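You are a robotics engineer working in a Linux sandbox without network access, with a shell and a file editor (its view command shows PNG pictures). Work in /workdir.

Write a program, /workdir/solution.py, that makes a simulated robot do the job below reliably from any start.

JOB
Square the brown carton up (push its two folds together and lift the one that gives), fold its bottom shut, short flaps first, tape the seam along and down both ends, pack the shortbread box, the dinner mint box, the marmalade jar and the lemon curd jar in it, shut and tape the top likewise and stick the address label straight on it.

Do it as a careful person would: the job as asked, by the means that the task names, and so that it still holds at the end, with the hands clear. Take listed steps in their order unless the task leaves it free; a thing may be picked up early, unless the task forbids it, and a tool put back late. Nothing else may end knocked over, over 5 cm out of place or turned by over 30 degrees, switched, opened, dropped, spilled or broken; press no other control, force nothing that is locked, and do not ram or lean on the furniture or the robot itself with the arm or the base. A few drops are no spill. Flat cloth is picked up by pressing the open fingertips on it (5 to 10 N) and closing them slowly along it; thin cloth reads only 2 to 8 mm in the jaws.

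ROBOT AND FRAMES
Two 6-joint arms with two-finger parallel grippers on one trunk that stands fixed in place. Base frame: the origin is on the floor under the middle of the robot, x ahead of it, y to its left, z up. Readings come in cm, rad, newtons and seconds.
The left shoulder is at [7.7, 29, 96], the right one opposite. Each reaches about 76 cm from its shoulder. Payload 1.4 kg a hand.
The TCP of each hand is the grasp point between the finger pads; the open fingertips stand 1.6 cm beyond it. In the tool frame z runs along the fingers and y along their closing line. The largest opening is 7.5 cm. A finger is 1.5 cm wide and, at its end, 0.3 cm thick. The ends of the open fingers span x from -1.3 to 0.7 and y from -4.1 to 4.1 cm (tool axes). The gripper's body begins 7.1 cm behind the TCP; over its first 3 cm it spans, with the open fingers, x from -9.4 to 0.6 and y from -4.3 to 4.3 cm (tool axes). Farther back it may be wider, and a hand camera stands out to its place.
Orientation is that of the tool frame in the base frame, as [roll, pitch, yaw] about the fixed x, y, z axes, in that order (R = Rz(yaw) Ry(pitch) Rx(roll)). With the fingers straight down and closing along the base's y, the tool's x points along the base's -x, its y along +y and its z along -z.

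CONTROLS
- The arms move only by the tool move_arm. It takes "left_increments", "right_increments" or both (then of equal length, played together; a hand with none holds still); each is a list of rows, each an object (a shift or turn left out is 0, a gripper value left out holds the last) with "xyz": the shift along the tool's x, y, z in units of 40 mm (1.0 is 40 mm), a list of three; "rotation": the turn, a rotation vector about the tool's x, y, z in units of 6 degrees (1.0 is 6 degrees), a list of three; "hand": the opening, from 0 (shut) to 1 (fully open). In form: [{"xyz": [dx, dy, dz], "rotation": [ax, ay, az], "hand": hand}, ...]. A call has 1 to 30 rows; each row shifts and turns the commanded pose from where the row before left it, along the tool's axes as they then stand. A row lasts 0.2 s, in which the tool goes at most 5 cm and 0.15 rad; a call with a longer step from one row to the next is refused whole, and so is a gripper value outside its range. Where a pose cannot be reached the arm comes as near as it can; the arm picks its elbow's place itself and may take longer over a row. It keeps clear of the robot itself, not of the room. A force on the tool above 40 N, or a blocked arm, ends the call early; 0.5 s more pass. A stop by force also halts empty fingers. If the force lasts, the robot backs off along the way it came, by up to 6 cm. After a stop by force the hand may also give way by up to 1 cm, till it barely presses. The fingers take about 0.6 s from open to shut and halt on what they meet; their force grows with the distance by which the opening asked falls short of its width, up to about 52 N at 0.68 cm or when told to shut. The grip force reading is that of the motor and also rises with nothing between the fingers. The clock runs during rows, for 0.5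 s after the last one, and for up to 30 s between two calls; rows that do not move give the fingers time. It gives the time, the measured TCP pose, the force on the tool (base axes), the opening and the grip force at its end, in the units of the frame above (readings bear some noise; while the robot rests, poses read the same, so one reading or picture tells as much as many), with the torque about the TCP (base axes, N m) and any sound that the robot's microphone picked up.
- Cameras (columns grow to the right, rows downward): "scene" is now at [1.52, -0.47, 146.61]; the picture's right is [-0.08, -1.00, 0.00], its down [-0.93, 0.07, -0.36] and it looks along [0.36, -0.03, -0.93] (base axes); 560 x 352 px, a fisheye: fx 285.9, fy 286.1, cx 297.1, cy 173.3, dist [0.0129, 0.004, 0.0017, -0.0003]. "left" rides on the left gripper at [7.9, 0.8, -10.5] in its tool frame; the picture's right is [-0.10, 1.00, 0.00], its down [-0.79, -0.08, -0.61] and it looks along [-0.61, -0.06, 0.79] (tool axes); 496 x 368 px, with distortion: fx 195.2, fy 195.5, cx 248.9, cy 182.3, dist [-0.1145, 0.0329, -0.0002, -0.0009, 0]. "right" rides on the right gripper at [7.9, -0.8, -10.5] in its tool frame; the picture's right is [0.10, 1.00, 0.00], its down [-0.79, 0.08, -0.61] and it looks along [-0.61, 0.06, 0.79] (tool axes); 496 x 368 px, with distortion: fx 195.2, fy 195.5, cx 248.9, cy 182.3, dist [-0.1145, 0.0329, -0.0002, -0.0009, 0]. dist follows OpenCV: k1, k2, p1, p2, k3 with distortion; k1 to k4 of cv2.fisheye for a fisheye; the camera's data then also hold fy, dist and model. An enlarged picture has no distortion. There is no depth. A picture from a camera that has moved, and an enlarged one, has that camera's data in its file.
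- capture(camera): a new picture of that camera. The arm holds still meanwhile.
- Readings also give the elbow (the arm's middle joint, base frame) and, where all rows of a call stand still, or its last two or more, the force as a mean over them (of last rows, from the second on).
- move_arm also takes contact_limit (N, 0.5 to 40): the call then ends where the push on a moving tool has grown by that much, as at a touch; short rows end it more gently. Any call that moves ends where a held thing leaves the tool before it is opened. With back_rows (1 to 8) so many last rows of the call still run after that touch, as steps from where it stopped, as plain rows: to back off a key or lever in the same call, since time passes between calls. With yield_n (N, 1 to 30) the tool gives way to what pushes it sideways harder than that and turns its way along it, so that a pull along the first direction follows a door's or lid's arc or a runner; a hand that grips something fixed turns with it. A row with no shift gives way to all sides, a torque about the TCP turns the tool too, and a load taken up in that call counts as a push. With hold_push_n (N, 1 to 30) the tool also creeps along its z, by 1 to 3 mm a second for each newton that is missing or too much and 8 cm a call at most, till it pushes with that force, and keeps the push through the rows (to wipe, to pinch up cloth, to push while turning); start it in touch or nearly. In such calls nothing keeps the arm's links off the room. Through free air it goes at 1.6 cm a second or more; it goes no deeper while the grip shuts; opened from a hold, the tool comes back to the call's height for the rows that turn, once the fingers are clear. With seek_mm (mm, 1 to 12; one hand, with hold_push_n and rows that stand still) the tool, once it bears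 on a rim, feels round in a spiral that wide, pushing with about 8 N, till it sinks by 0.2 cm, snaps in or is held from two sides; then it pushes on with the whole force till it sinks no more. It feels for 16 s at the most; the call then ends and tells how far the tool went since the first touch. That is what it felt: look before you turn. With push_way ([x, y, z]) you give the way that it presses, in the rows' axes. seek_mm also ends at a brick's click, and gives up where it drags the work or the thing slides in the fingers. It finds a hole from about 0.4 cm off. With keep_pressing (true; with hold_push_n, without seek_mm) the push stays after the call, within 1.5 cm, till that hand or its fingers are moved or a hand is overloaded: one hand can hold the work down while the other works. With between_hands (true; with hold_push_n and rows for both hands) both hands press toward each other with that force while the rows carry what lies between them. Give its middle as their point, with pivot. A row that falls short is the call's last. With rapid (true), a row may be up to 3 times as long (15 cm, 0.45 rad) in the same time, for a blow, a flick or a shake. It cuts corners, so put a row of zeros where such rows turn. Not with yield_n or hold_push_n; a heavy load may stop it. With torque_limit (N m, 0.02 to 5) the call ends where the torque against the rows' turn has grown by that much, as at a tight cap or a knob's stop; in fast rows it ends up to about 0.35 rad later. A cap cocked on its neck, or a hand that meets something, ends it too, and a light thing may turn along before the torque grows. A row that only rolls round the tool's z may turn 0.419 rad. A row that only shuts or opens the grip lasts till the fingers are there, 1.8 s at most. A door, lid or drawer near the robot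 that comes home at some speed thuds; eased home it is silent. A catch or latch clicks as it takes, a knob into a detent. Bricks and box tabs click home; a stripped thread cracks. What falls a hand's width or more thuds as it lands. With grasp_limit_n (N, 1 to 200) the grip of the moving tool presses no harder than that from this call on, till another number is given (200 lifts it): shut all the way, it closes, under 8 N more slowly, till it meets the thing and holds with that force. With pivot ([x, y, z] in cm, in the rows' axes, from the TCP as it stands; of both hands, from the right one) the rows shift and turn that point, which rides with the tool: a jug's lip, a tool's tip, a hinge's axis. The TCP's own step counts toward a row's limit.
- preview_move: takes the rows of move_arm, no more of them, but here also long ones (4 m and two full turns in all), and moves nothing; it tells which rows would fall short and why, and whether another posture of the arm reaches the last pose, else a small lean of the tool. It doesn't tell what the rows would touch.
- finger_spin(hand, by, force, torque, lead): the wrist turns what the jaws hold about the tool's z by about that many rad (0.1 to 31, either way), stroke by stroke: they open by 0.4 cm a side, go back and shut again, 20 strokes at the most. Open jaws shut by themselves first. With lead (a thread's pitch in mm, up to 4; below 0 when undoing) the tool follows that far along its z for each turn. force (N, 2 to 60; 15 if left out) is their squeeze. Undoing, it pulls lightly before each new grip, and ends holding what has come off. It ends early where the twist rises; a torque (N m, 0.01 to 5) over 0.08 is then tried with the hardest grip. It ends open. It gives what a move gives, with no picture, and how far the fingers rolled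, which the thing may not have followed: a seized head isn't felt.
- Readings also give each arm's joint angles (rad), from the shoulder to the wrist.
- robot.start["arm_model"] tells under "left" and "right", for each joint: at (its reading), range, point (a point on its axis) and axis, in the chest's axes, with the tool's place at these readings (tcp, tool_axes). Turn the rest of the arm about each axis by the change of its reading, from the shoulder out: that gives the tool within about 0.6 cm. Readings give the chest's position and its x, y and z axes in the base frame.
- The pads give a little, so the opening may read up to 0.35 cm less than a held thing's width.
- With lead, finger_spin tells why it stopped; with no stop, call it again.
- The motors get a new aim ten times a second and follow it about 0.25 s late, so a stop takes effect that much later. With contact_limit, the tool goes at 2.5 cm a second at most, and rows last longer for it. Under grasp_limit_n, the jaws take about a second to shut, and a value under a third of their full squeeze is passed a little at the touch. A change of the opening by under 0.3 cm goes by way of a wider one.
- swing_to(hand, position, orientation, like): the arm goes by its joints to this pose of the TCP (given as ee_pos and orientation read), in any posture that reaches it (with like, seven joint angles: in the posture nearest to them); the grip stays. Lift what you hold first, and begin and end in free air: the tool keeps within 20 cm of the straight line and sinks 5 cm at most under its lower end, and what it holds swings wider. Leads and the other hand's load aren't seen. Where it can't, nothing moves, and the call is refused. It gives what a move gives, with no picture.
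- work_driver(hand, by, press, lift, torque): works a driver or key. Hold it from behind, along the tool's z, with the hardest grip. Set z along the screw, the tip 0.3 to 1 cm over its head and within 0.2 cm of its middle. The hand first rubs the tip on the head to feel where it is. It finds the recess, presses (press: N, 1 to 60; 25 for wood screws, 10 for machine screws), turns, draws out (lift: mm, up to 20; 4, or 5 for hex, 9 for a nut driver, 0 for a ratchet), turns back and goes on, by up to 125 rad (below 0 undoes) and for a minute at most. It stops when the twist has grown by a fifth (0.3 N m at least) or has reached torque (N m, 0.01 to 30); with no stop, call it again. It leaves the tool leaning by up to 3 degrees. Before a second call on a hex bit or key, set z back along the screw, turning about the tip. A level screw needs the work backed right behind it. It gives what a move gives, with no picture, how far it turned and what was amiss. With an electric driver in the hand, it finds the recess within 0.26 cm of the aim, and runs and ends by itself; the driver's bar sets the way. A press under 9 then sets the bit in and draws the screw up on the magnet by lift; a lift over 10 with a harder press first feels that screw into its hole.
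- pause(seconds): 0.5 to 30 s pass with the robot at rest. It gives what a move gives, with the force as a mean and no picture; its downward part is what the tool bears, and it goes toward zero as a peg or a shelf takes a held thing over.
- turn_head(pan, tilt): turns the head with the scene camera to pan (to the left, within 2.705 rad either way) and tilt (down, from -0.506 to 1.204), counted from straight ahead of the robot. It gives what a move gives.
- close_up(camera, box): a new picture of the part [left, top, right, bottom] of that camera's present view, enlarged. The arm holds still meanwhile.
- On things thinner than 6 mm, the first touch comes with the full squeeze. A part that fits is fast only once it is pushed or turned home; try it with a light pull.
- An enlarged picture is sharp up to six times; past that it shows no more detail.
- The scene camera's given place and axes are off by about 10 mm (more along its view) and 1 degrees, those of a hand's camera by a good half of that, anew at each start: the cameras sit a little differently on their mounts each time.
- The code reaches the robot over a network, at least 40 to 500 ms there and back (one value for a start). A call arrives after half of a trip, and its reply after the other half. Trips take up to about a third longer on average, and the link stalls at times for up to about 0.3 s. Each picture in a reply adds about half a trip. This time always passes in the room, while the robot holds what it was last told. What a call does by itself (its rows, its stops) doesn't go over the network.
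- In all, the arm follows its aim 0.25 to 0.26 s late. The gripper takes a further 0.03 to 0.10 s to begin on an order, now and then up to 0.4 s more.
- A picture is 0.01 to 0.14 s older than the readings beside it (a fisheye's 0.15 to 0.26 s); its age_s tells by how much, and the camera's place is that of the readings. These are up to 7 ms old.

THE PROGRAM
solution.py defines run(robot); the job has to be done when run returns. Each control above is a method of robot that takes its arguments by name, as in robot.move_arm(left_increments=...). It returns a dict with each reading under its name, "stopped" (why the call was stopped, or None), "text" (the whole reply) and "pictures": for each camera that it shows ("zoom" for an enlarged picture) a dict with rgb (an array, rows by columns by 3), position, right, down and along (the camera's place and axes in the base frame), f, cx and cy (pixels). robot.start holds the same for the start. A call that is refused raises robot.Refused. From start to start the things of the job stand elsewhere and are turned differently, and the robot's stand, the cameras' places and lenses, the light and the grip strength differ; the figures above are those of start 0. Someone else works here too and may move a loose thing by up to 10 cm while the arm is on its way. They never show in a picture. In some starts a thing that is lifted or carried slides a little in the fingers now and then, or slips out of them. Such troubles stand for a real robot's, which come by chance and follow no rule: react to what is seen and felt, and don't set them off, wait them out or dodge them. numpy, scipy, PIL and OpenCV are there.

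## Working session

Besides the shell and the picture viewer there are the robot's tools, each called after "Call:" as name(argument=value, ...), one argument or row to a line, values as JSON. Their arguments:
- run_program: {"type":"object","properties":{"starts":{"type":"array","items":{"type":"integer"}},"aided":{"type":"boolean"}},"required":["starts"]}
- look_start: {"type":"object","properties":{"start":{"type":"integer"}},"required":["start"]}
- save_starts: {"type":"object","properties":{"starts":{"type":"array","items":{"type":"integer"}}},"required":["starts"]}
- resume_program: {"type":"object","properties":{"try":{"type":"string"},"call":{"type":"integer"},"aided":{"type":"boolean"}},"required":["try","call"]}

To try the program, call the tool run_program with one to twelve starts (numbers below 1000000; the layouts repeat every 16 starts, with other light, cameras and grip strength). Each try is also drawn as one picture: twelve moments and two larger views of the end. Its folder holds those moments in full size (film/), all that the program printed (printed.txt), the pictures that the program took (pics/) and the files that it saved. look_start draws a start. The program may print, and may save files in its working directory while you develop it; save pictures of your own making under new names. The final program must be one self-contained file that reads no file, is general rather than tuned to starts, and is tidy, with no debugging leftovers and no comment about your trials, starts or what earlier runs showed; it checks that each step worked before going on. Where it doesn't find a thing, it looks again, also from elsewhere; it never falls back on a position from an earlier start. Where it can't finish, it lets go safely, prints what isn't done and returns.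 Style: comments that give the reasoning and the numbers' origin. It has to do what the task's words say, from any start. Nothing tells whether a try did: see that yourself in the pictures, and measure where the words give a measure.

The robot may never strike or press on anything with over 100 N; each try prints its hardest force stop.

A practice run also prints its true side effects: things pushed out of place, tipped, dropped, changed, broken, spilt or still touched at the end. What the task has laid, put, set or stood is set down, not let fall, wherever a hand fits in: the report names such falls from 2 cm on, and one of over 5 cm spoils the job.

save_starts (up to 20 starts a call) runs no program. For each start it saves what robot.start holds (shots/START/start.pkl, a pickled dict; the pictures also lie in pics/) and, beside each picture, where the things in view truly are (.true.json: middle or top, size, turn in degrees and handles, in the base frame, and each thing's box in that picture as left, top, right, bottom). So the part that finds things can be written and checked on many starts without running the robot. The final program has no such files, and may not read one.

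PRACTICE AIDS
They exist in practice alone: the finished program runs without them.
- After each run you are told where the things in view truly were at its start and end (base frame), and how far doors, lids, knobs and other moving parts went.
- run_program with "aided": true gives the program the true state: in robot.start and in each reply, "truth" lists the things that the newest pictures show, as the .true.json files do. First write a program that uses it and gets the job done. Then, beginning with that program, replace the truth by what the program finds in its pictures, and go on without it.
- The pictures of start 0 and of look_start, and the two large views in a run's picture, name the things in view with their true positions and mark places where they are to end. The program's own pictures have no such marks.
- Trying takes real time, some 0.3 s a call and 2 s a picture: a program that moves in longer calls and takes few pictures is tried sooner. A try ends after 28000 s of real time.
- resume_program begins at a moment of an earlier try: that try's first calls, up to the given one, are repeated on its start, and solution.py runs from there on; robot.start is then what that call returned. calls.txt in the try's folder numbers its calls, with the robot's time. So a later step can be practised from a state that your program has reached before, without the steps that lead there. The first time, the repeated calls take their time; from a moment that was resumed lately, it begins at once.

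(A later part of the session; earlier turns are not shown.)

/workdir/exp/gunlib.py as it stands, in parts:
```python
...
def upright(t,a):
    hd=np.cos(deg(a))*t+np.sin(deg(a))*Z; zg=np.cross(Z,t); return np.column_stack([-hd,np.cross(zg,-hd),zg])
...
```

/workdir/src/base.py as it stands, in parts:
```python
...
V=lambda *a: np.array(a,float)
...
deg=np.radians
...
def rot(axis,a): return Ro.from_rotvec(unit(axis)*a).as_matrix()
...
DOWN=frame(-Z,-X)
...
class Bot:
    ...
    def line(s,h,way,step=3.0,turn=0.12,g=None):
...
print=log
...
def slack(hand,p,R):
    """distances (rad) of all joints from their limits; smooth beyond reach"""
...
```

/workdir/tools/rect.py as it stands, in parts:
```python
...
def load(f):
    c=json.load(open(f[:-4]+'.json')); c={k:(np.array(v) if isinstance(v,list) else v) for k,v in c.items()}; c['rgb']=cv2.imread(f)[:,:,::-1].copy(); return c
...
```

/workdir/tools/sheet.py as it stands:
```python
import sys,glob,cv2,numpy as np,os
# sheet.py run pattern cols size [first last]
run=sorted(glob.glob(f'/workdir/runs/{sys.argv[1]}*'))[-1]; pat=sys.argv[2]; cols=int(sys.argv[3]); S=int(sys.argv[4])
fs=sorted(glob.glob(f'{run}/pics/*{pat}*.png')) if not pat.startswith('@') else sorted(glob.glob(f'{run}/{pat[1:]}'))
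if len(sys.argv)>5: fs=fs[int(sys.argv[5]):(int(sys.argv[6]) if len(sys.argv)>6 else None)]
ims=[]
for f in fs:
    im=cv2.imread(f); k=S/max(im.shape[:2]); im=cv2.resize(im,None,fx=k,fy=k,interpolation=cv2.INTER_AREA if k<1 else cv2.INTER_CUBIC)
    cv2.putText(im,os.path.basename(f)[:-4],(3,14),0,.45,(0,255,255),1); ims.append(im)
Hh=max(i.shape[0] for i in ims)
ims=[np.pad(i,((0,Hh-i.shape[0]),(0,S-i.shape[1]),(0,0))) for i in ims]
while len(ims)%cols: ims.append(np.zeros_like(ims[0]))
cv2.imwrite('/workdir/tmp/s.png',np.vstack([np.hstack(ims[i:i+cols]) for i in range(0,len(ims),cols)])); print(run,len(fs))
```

View /workdir/tmp/s.png

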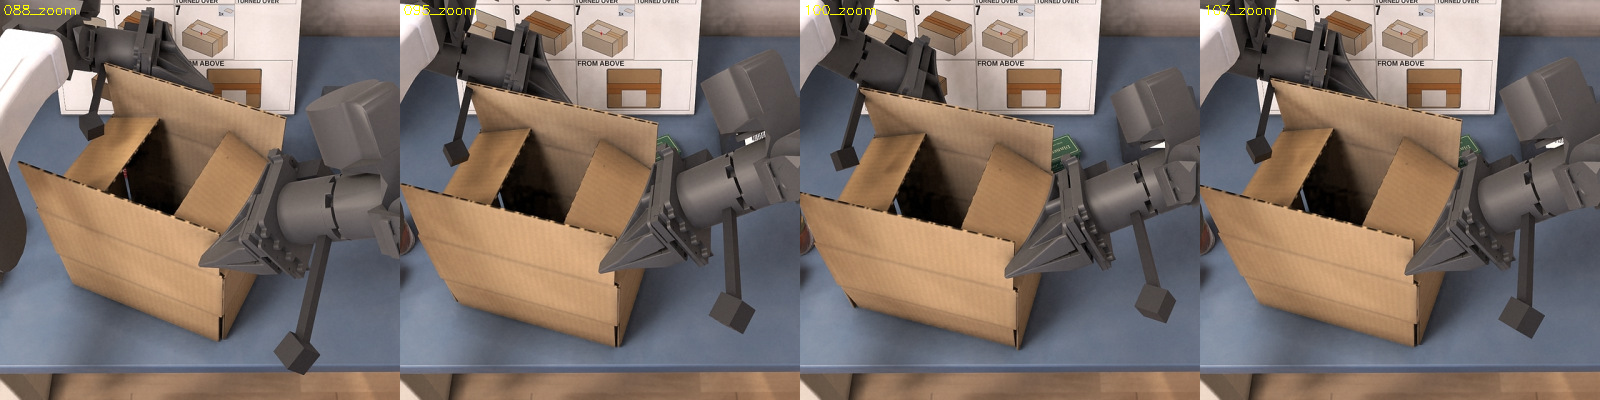

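```bash
cd /workdir; for r in runs/0{03,04,05,06,07,08,09,10,11,12,13,14}*; do echo $r $(ls $r/pics | grep -c png); done; ls tmp | head -50; python3 tools/sheet.py 014 zoom 4 400
```

```text
runs/003_start5 12
runs/004_start5 3
runs/005_start0 15
runs/006_start6 13
runs/007_start5 8
runs/008_start6 9
runs/009_start6 6
runs/010_start13 5
runs/011_start13 7
runs/012_start0 7
runs/013_start0 13
runs/014_start0 12
a.png
a_open.png
b.png
b_shut.png
c_side.png
ck_long.pkl
ck_longrel.pkl
ck_short.pkl
ck_sq90.pkl
d.sh
d_side.png
keep.py
log.txt
m0.png
m1.png
s.png
sol_dry.py
/workdir/runs/014_start0 8
```

View /workdir/tmp/s.png

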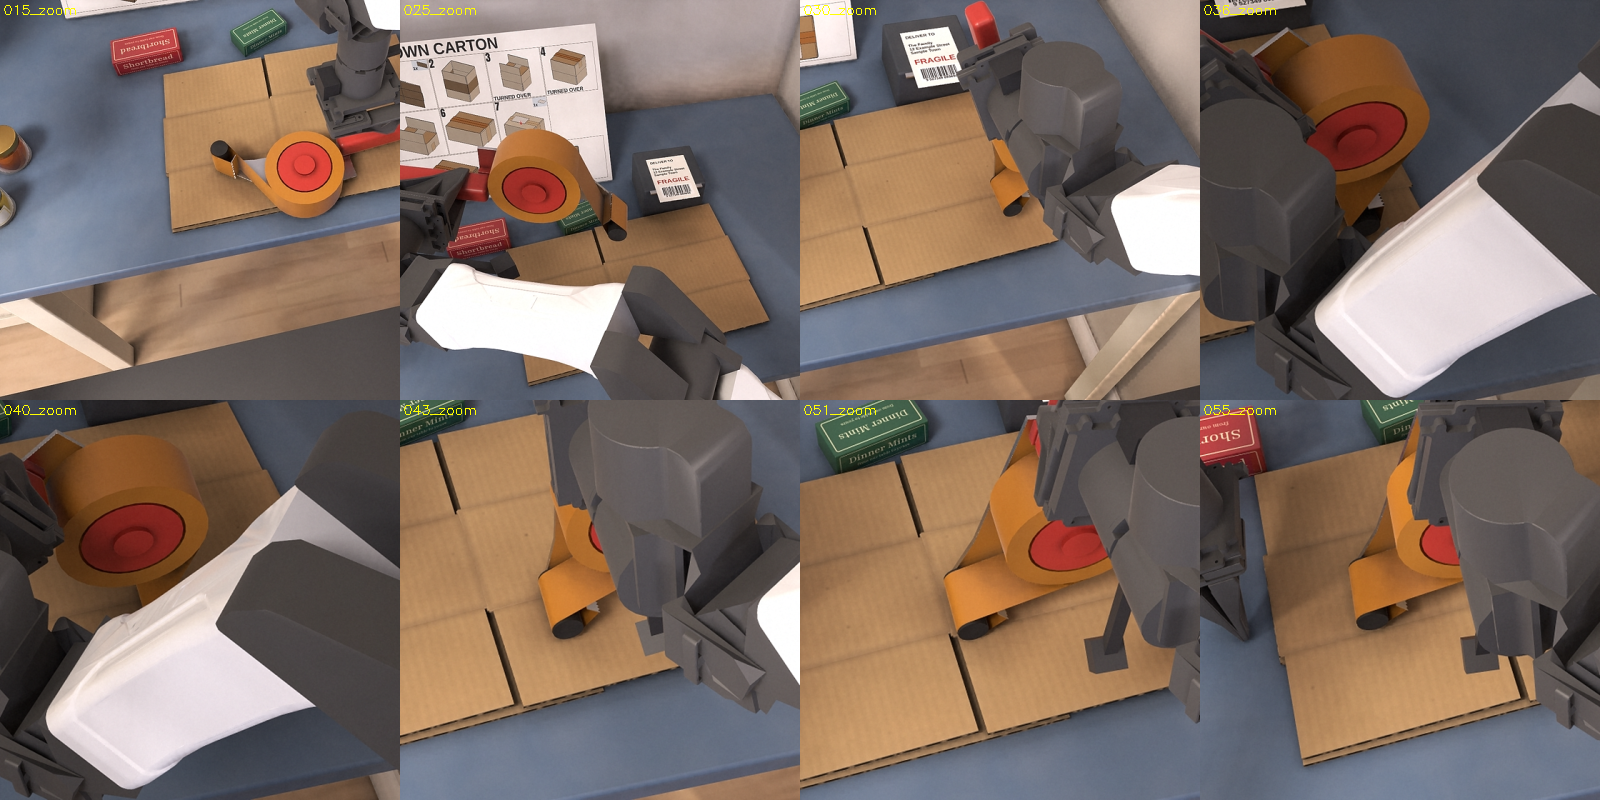

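```bash
cd /workdir; python3 - <<'E'
import glob,cv2,numpy as np
out=[]
for f in sorted(glob.glob('runs/0[01]*/pics/*.png')):
    im=cv2.imread(f); h=cv2.cvtColor(im,cv2.COLOR_BGR2HSV)
    m=((h[...,0]>10)&(h[...,0]<20)&(h[...,1]>175)&(h[...,2]>110)).mean()
    out.append((m,f))
out.sort(reverse=True); fs=[f for m,f in out[:12]]; print(out[:12])
ims=[]
for f in fs:
    im=cv2.imread(f); k=400/max(im.shape[:2]); im=cv2.resize(im,None,fx=k,fy=k); im=np.pad(im,((0,400-im.shape[0]),(0,400-im.shape[1]),(0,0))); cv2.putText(im,f[5:8]+f[-13:],(3,14),0,.45,(0,255,255),1); ims.append(im)
cv2.imwrite('tmp/s.png',np.vstack([np.hstack(ims[i:i+4]) for i in (0,4,8)]))
E
```

```text
[(np.float64(0.13307079081632653), 'runs/013_start0/pics/046_zoom.png'), (np.float64(0.1263966836734694), 'runs/013_start0/pics/048_zoom.png'), (np.float64(0.12467793367346938), 'runs/013_start0/pics/051_zoom.png'), (np.float64(0.12340880102040816), 'runs/013_start0/pics/053_zoom.png'), (np.float64(0.10998086734693878), 'runs/005_start0/pics/018_zoom.png'), (np.float64(0.09405293367346938), 'runs/013_start0/pics/041_zoom.png'), (np.float64(0.07071203776553894), 'runs/005_start0/pics/007_zoom.png'), (np.float64(0.056865433673469384), 'runs/014_start0/pics/051_zoom.png'), (np.float64(0.05100127551020408), 'runs/014_start0/pics/040_zoom.png'), (np.float64(0.0431218112244898), 'runs/014_start0/pics/055_zoom.png'), (np.float64(0.04142538265306123), 'runs/014_start0/pics/036_zoom.png'), (np.float64(0.036495535714285716), 'runs/005_start0/pics/003_zoom.png')]
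```

View /workdir/tmp/s.png

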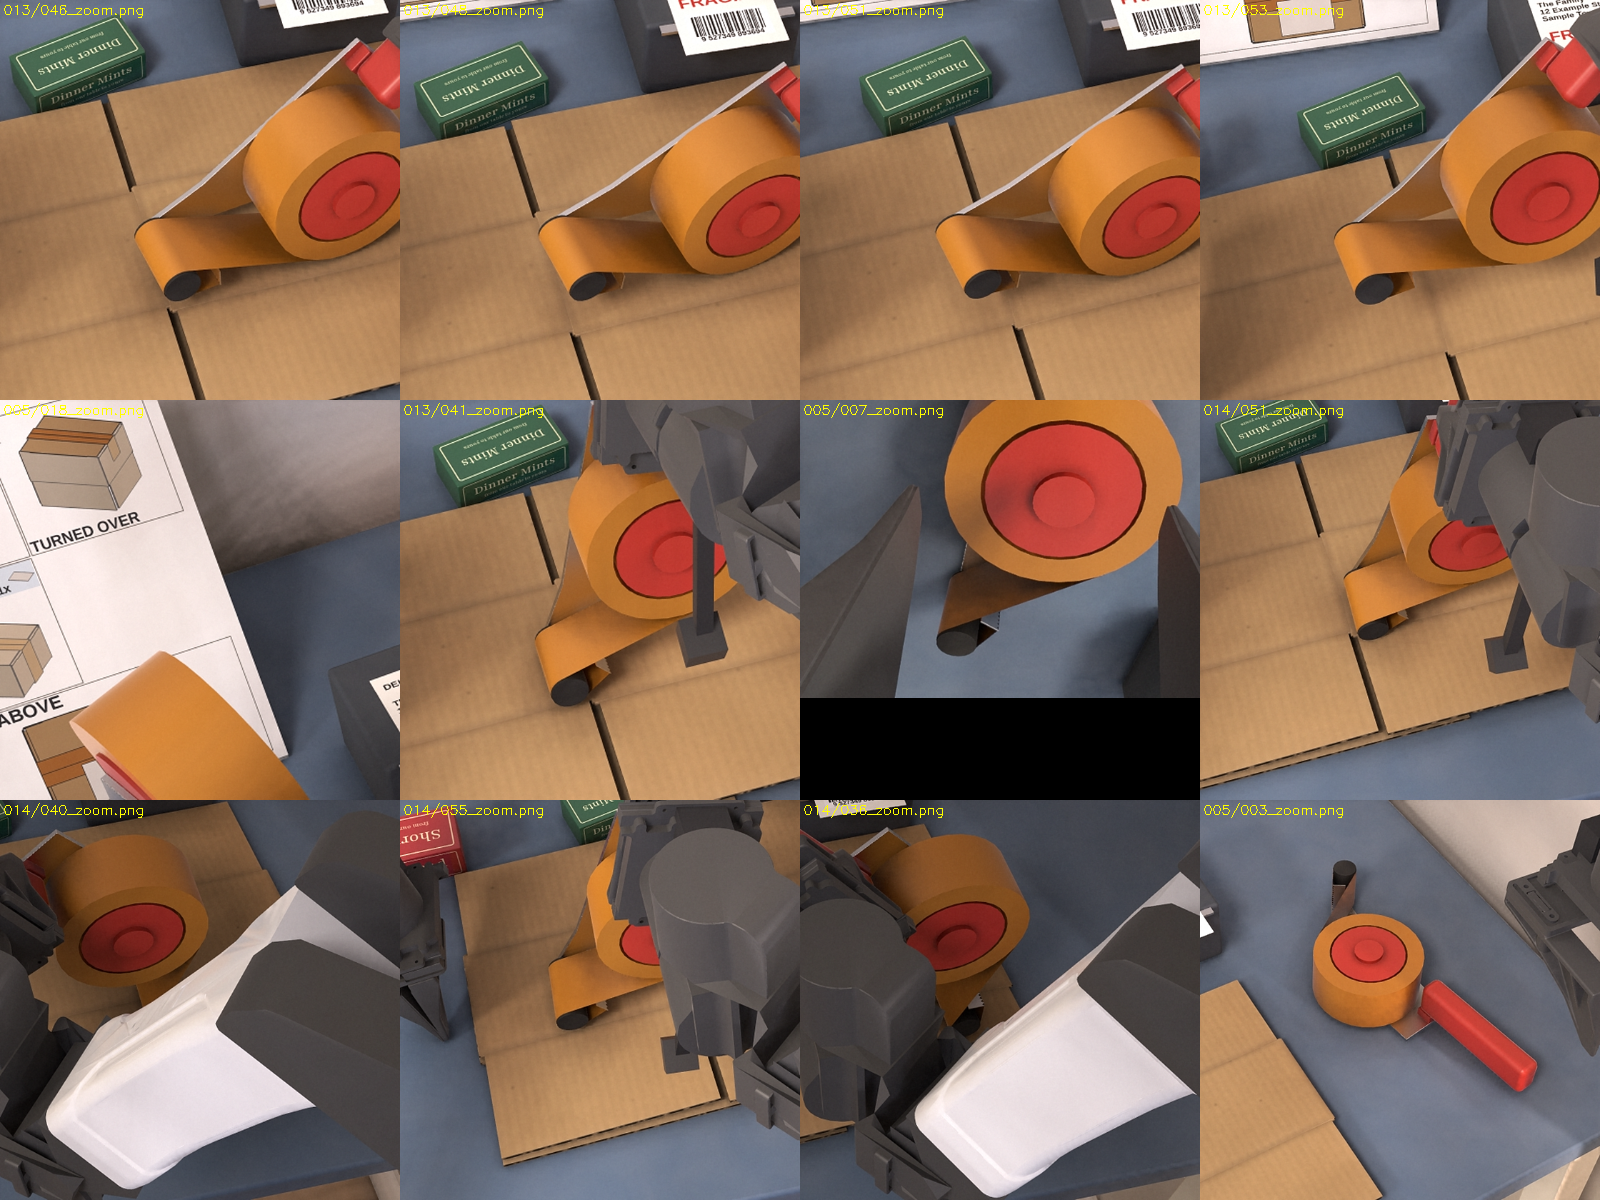

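```bash
cd /workdir; python3 -c "
import cv2,numpy as np
ims=[cv2.imread('tmp/'+f+'.png') for f in ('a_open','b_shut','c_side','d_side')]
ims=[cv2.resize(i,None,fx=700/max(i.shape),fy=700/max(i.shape)) for i in ims]
ims=[np.pad(i,((0,700-i.shape[0]),(0,700-i.shape[1]),(0,0))) for i in ims]
cv2.imwrite('tmp/s.png',np.vstack([np.hstack(ims[:2]),np.hstack(ims[2:])]))"
```

```text
(no output)
```

View /workdir/tmp/s.png

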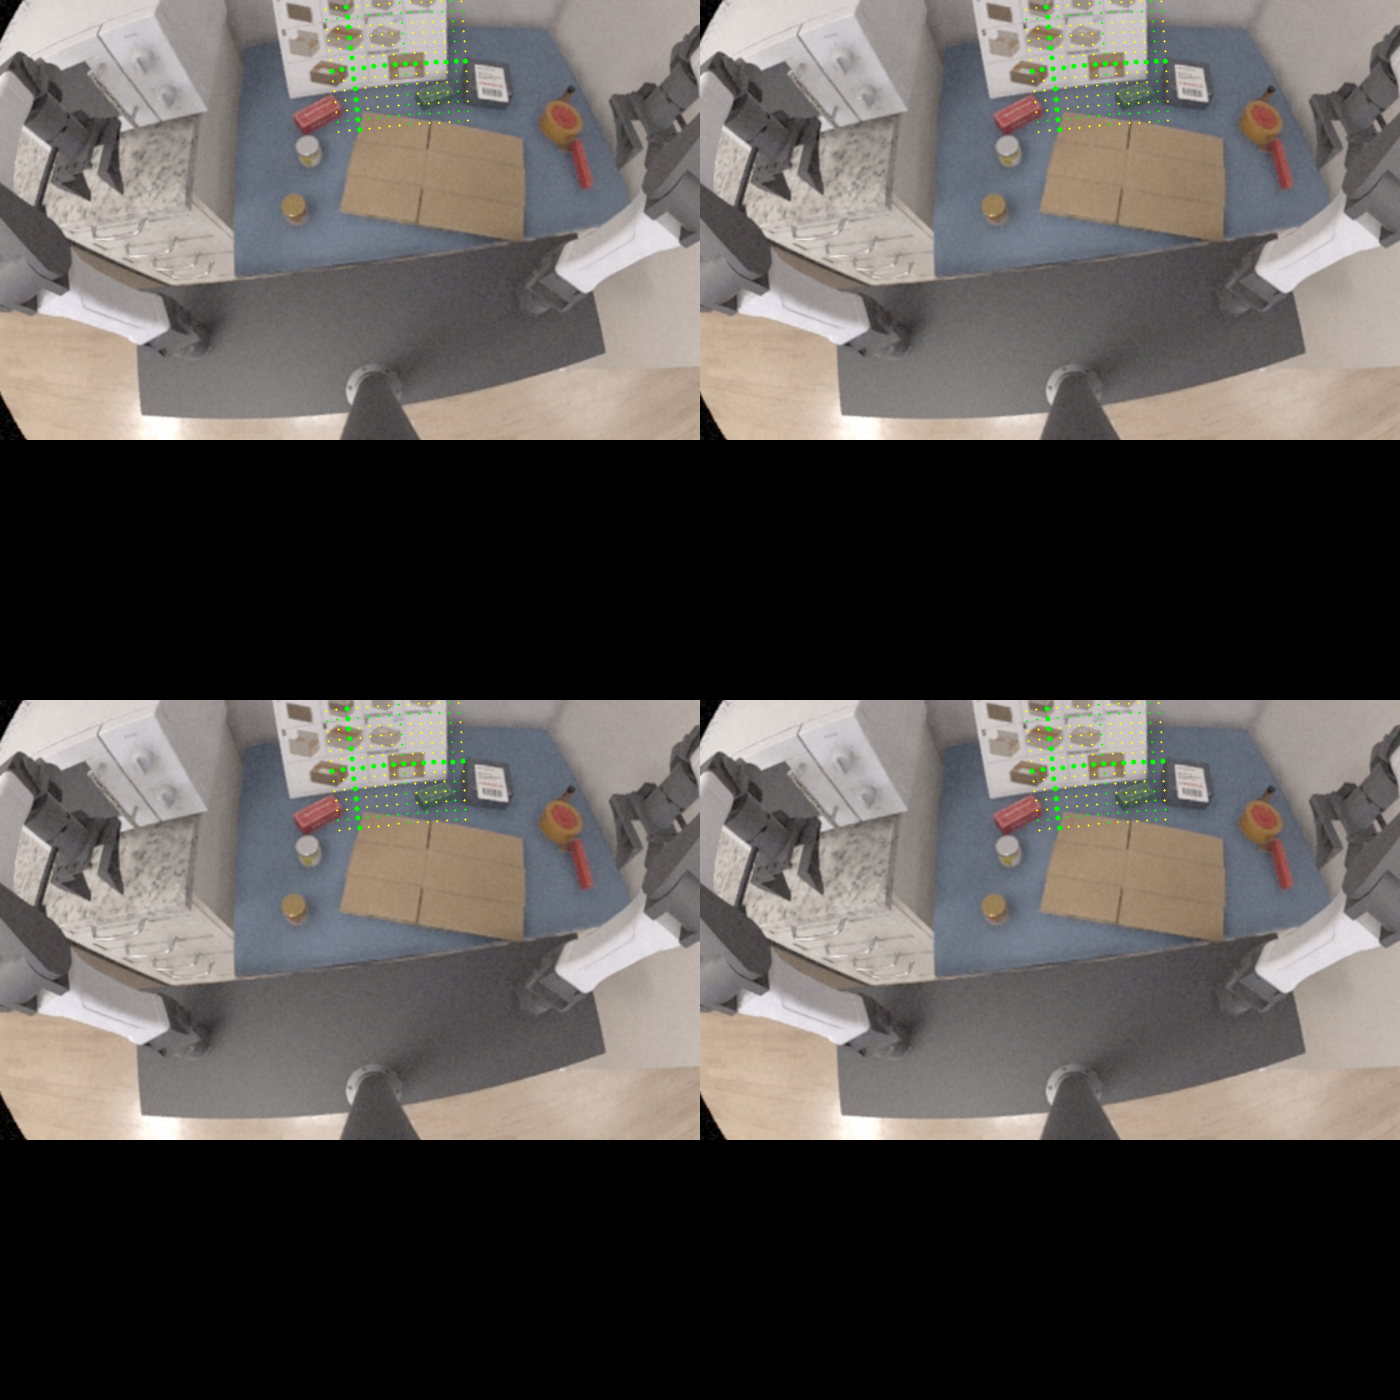

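```bash
cd /workdir; ls runs/*/*side*.png runs/*/*open*.png; python3 -c "
import cv2,numpy as np,glob
fs=sorted(glob.glob('runs/*/*side*.png'))[-2:]
ims=[cv2.imread(f) for f in fs]
ims=[cv2.resize(i,None,fx=750/max(i.shape),fy=750/max(i.shape)) for i in ims]
cv2.imwrite('tmp/s.png',np.hstack(ims))"; grep -n "side" -B3 -A3 exp/e[5-8].py | head -40
```

```text
runs/007_start5/a_open.png
runs/007_start5/c_side.png
runs/007_start5/d_side.png
```

View /workdir/tmp/s.png

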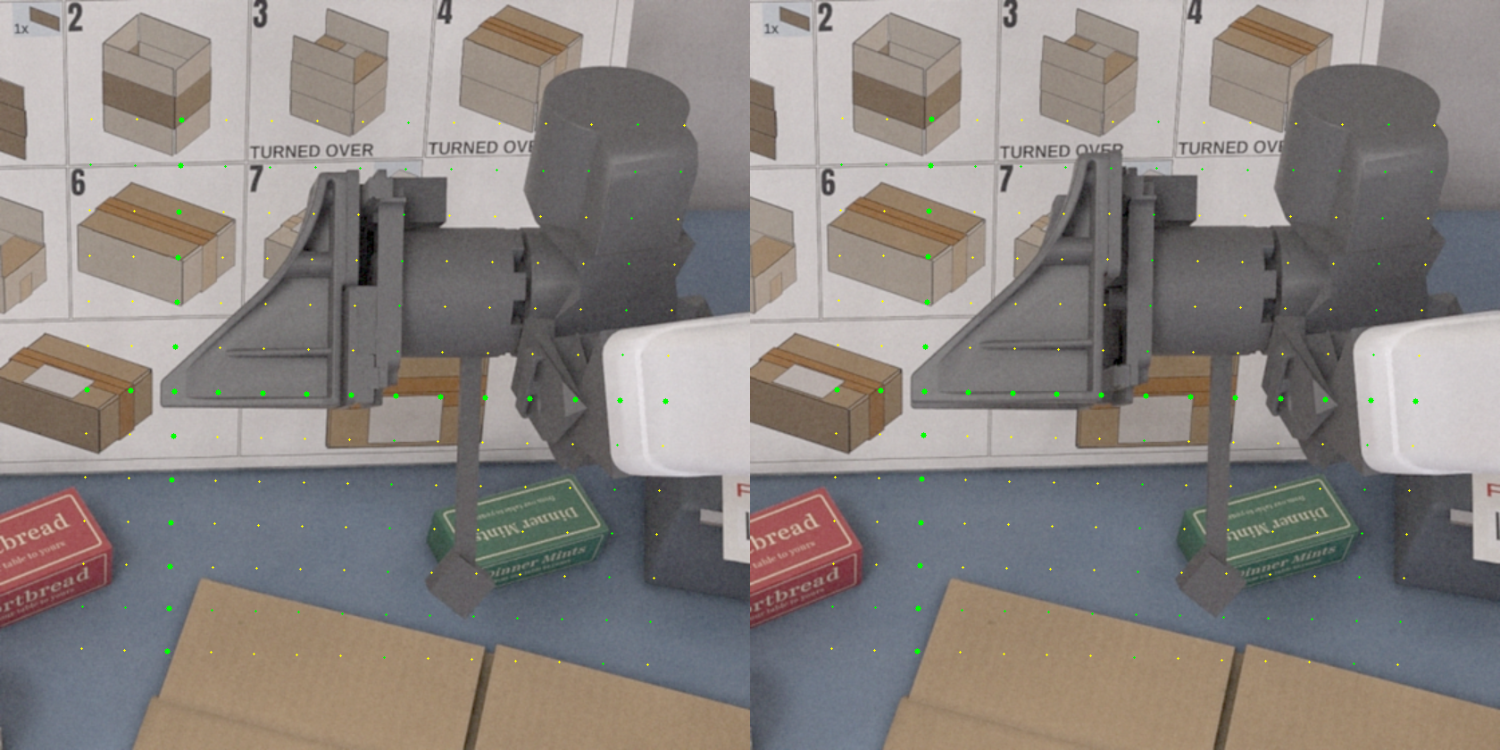

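```bash
cd /workdir; cat > tools/lay.py <<'E'
import json,glob,numpy as np
def lay(n):
    T={}
    for f in sorted(glob.glob(f'/workdir/shots/{n}/pics/*.true.json')):
        for t in json.load(open(f))['things']: T.setdefault(t['name'],t)
    return T
if __name__=='__main__':
    import cv2
    ims=[]
    for n in range(16):
        T=lay(n); im=np.full((300,480,3),255,np.uint8); k=3.6
        P=lambda x,y:(int(200-y*k),int(310-(x-5)*k))
        def rect(c,s,yaw,col):
            a=np.radians(yaw); u=np.array([np.cos(a),np.sin(a)]); v=np.array([-u[1],u[0]])
            cv2.polylines(im,[np.array([P(*(np.array(c[:2])+i*u*s[0]/2+j*v*s[1]/2)) for i,j in((1,1),(1,-1),(-1,-1),(-1,1))])],True,col,1)
        for x in range(20,90,10): cv2.line(im,P(x,60),P(x,-80),(235,235,235),1)
        for y in range(-70,60,10): cv2.line(im,P(0,y),P(90,y),(235,235,235) if y else (180,180,180),1)
        cv2.line(im,P(40,60),P(40,-80),(180,180,180),1)
        d=T.get('microwave timer dial',T.get('microwave power dial')); s=''
        if d: o=np.array(d['centre'][:2])-[58,46.6]; rect(o+[60,-8],(60,100),0,(200,100,0)); s+=f'room {o.round(0)} '
        w=T['brown carton left wall']; ax=np.array(w['axis'][:2]); yaw=np.degrees(np.arctan2(-ax[1],-ax[0])); ey=np.array([ax[1],-ax[0]])
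        c=np.array(w['centre'][:2])-12*ey; rect(c,(27,41),yaw,(0,80,150)); s+=f'flat {c.round(0)} {yaw:.0f} '
        for nm,col in(('shortbread box',(0,0,255)),('dinner mint box',(0,150,0)),('marmalade jar',(0,150,255)),('lemon curd jar',(0,200,200)),('red tape gun',(0,0,150)),('address label',(0,0,0))):
            if nm in T: t=T[nm]; rect(t['centre'],t['size'],t['yaw'],col)
        for nm in('red tape gun','address label'):
            if nm in T: s+=f"{nm[-5:]} {T[nm]['centre'][:2]} {T[nm]['yaw']} "
        print(n,s); cv2.putText(im,str(n),(5,20),0,.7,(0,0,0),2); ims.append(im)
    cv2.imwrite('/workdir/tmp/s.png',np.vstack([np.hstack(ims[i:i+4]) for i in range(0,16,4)]))
E
python3 tools/lay.py
```

```text
0 room [0. 0.] flat [48. -8.] -0 e gun [51.4, -41.6] 10.0 label [68.5, -23.5] -90.0 
1 room [-15.   0.] flat [ 32. -11.] 12 label [52.8, -22.5] -97.0 
2 room [-10. -10.] flat [ 33. -19.] -5 label [59.4, -34.4] -74.0 
3 room [-5. -5.] flat [ 42. -16.] -9 label [67.1, -29.1] -84.0 
4 room [-15.  -5.] flat [ 30. -12.] 1 label [58.9, -28.2] -85.0 Traceback (most recent call last):
  File "/workdir/tools/lay.py", line 21, in <module>
    w=T['brown carton left wall']; ax=np.array(w['axis'][:2]); yaw=np.degrees(np.arctan2(-ax[1],-ax[0])); ey=np.array([ax[1],-ax[0]])
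      ~^^^^^^^^^^^^^^^^^^^^^^^^^^
KeyError: 'brown carton left wall'
```

View /workdir/tmp/s.png

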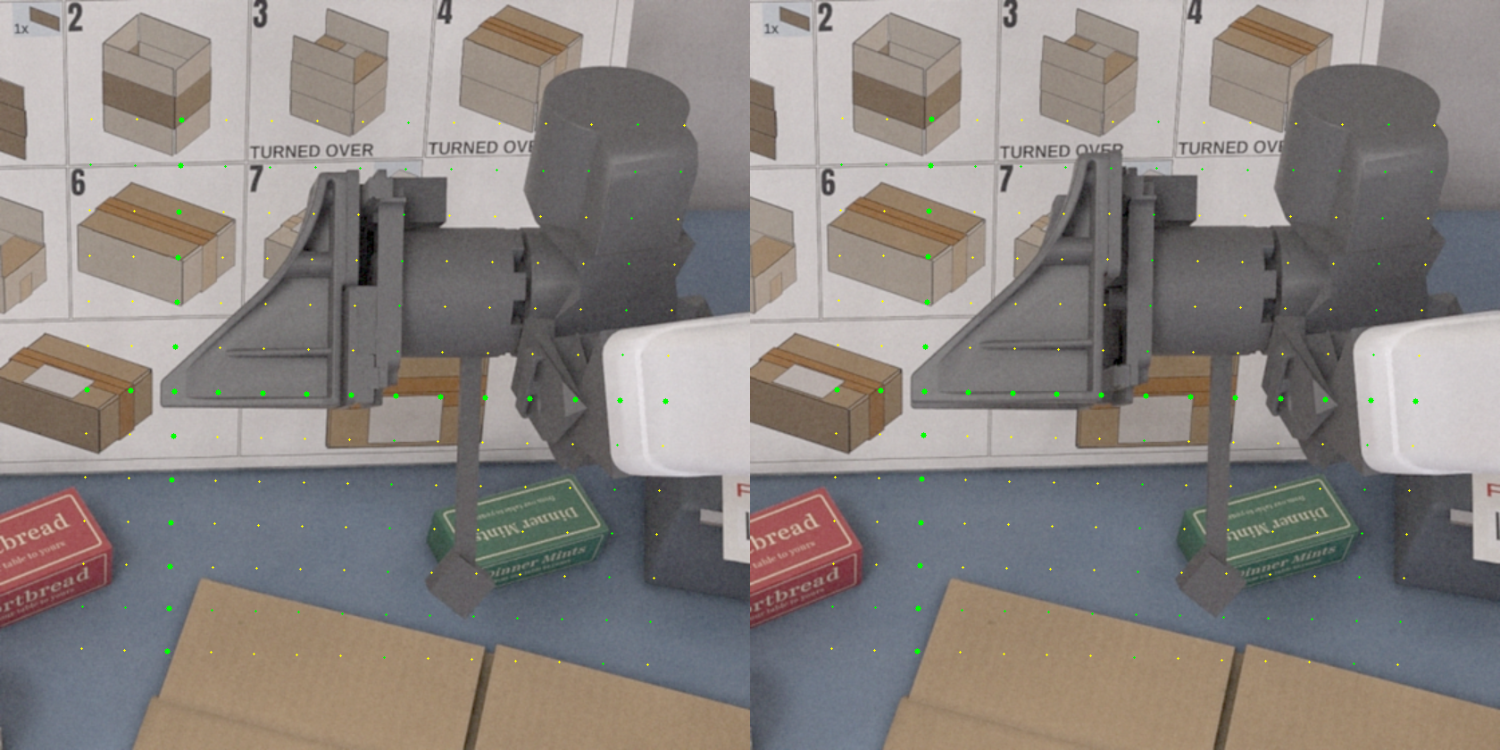

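```bash
cd /workdir; python3 - <<'E'
s=open('tools/lay.py').read()
a=s.index("        w=T['brown carton left wall']"); b=s.index("        for nm,col in")
s=s[:a]+"""        w=T['brown carton inside']; yaw=w['yaw']+90; a=np.radians(yaw); ex=np.array([np.cos(a),np.sin(a)]); ey=np.array([-ex[1],ex[0]])
        c=np.array(w['top'][:2])+4.5*ex-8.5*ey; rect(c,(27,41),yaw,(0,80,150)); s+=f'flat {c.round(0)} {yaw:.0f} '
"""+s[b:]
s=s.replace("        print(n,s)","        print(n,s,flush=True)")
open('tools/lay.py','w').write(s)
E
python3 tools/lay.py
```

```text
0 room [0. 0.] flat [48. -8.] 0 e gun [51.4, -41.6] 10.0 label [68.5, -23.5] -90.0 
1 room [-15.   0.] flat [ 31. -11.] 11 label [52.8, -22.5] -97.0 
2 room [-10. -10.] flat [ 33. -19.] -5 label [59.4, -34.4] -74.0 
3 room [-5. -5.] flat [ 42. -16.] -8 label [67.1, -29.1] -84.0 
4 room [-15.  -5.] flat [ 30. -13.] 1 label [58.9, -28.2] -85.0 
5 room [-10. -15.] flat [ 38. -21.] -18 e gun [44.4, -57.5] -8.0 label [58.1, -38.3] -103.0 
6 room [-5.  0.] flat [42. -8.] 0 label [63.5, -23.5] -90.0 
7 room [-10. -10.] flat [ 39. -18.] -16 label [61.4, -34.0] -65.0 
8 room [-10. -10.] flat [ 34. -23.] -8 label [56.0, -30.7] -93.0 
9 room [0. 0.] flat [ 49. -11.] 10 label [73.9, -23.4] -104.0 
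10 room [ -5. -10.] flat [ 41. -21.] -8 label [64.0, -31.9] -90.0 
11 room [-10. -10.] flat [ 33. -18.] -4 label [61.2, -34.6] -88.0 
12 room [  0. -15.] flat [ 46. -27.] -19 label [67.6, -37.8] -102.0 
13 room [-5. -5.] flat [ 42. -14.] 0 label [63.5, -28.5] -90.0 
14 room [  0. -10.] flat [ 42. -11.] 1 label [68.1, -33.0] -80.0 
15 room [-10. -10.] flat [ 42. -21.] -8 label [64.2, -31.6] -92.0 
```

View /workdir/tmp/s.png

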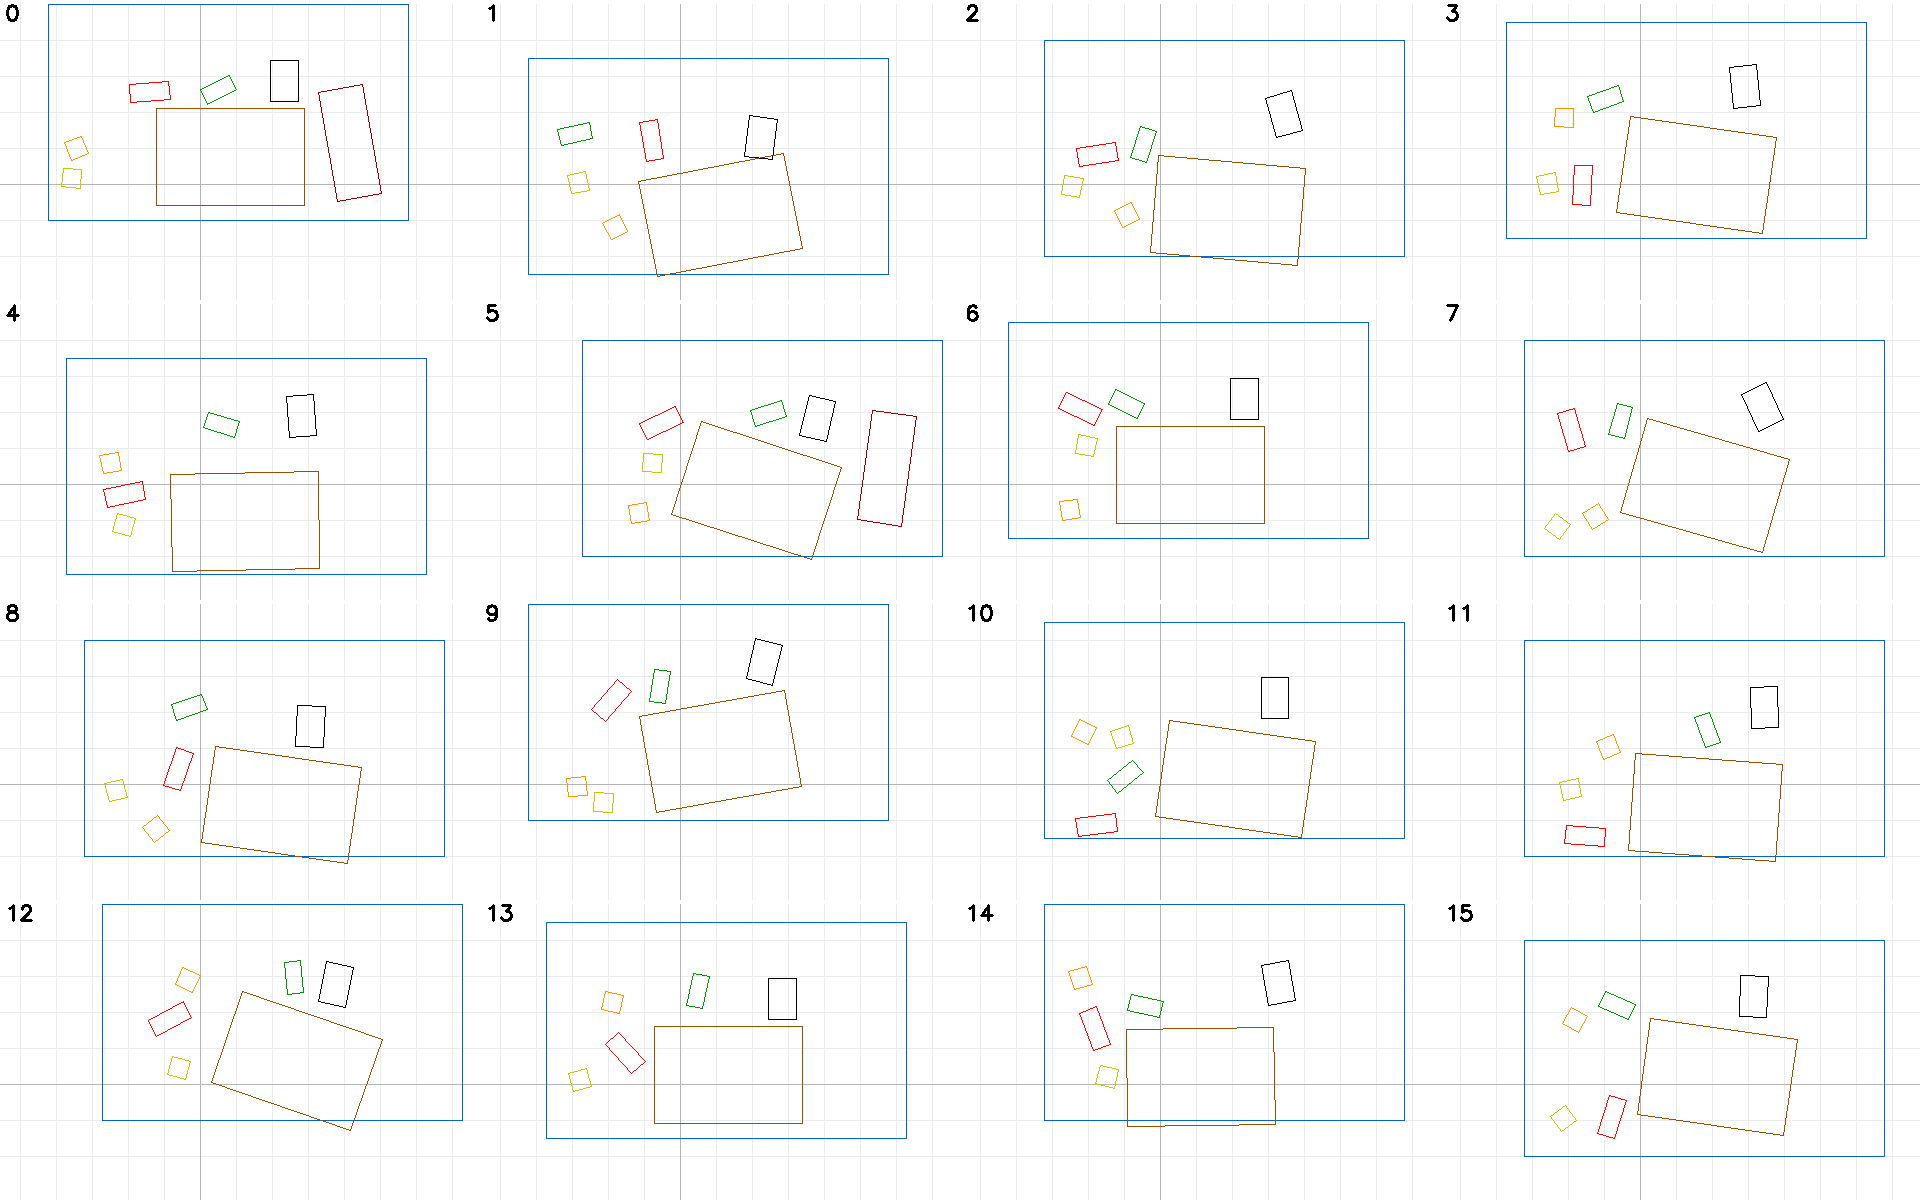

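```bash
cd /workdir; cat > tmp/feas.py <<'E'
import sys; sys.path.insert(0,'/workdir/src')
exec(open('/workdir/src/base.py').read()); exec(open('/workdir/exp/gunlib.py').read())
import builtins; print=builtins.print
def tool(G,Rg,rev,sg,hx):
    R=Rg@rot(Y,deg(sg))@(rot(Z,np.pi) if rev else np.eye(3))@DOWN
    return G+Rg@V(hx,3.3,-.5),R
def test(c,top,psi,rev,sg,hx,h='right'):
    t=V(np.cos(deg(psi)),np.sin(deg(psi)),0); C=V(*c,top)
    W=[(-14,-5,(40,55,70,90,110)),(-13,1.3,(40,55,70,90,110)),(0,1.3,(40,55,70,90)),(13,1.3,(30,40,55)),(13.4,-5,(25,35,40)),(13.4,-5,(65,))]
    return [max(slack(h,*tool(C+t*s+Z*z,upright(t,a),rev,sg,hx)).min() for a in A) for s,z,A in W]
for rev,sgs in ((0,(25,0,-25)),(1,(-35,-18,0,20))):
  for sg in sgs:
    for hx in (-20,-24):
      row=[]
      for psi in (60,75,90,105,120,135,150,165,180,195,-90,-60,-30,0):
        row.append(min(min(test(c,top,psi,rev,sg,hx)) for top in(93.3,84.3) for c in((41,-15),)))
      print(rev,sg,hx,' '.join(f'{x:5.2f}' for x in row))
E
python3 tmp/feas.py
```

```text
0 25 -20 -1.00 -0.97 -0.92 -0.83 -0.82 -1.03 -1.28 -1.60 -1.27 -1.19 -1.58 -1.57 -1.67 -1.42
0 25 -24 -0.80 -0.78 -0.77 -0.70 -0.67 -0.88 -1.16 -1.54 -1.40 -1.14 -1.57 -1.53 -1.87 -1.64
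0 0 -20 -0.65 -0.65 -0.65 -0.65 -0.65 -0.65 -1.03 -1.30 -1.09 -1.26 -1.56 -1.83 -2.43 -2.50
0 0 -24 -0.65 -0.65 -0.65 -0.65 -0.65 -0.65 -0.66 -1.87 -1.08 -1.21 -1.58 -2.04 -2.73 -2.86
0 -25 -20 -1.59 -0.81 -0.82 -0.97 -1.00 -0.81 -0.61 -0.27 -0.03 -0.54 -1.38 -2.27 -3.03 -3.19
0 -25 -24 -2.04 -1.15 -0.82 -1.01 -1.04 -0.85 -0.66 -0.35 -0.27 -0.75 -1.42 -2.54 -3.36 -3.58
1 -35 -20 -2.81 -2.08 -1.15 -0.07  0.39  0.47  0.49  0.18  0.07 -0.57 -1.41 -2.42 -3.47 -3.92
1 -35 -24 -3.28 -2.55 -1.64 -0.57  0.33  0.43  0.49  0.35  0.30 -0.90 -1.46 -2.75 -3.86 -4.35
1 -18 -20 -2.21 -1.08  0.16  0.32  0.45  0.45  0.21 -0.08 -0.08 -0.93 -1.54 -2.45 -3.38 -3.70
1 -18 -24 -2.68 -1.60 -0.36  0.30  0.40  0.51  0.33  0.05  0.14 -1.01 -1.58 -2.75 -3.74 -4.11
1 0 -20 -0.11  0.22  0.22  0.34  0.23  0.06 -0.09 -0.42 -1.11 -1.21 -1.57 -2.32 -3.12 -3.32
1 0 -24 -0.55  0.13  0.33  0.48  0.38  0.25  0.03 -0.17 -1.22 -1.23 -1.56 -2.59 -3.45 -3.71
1 20 -20 -0.62 -0.58 -0.59 -0.51 -0.43 -0.64 -1.24 -2.57 -1.29 -1.14 -1.54 -1.96 -2.59 -2.50
1 20 -24 -0.44 -0.24 -0.21 -0.22 -0.21 -0.41 -0.82 -1.73 -1.46 -1.19 -1.47 -2.18 -2.86 -2.78
```

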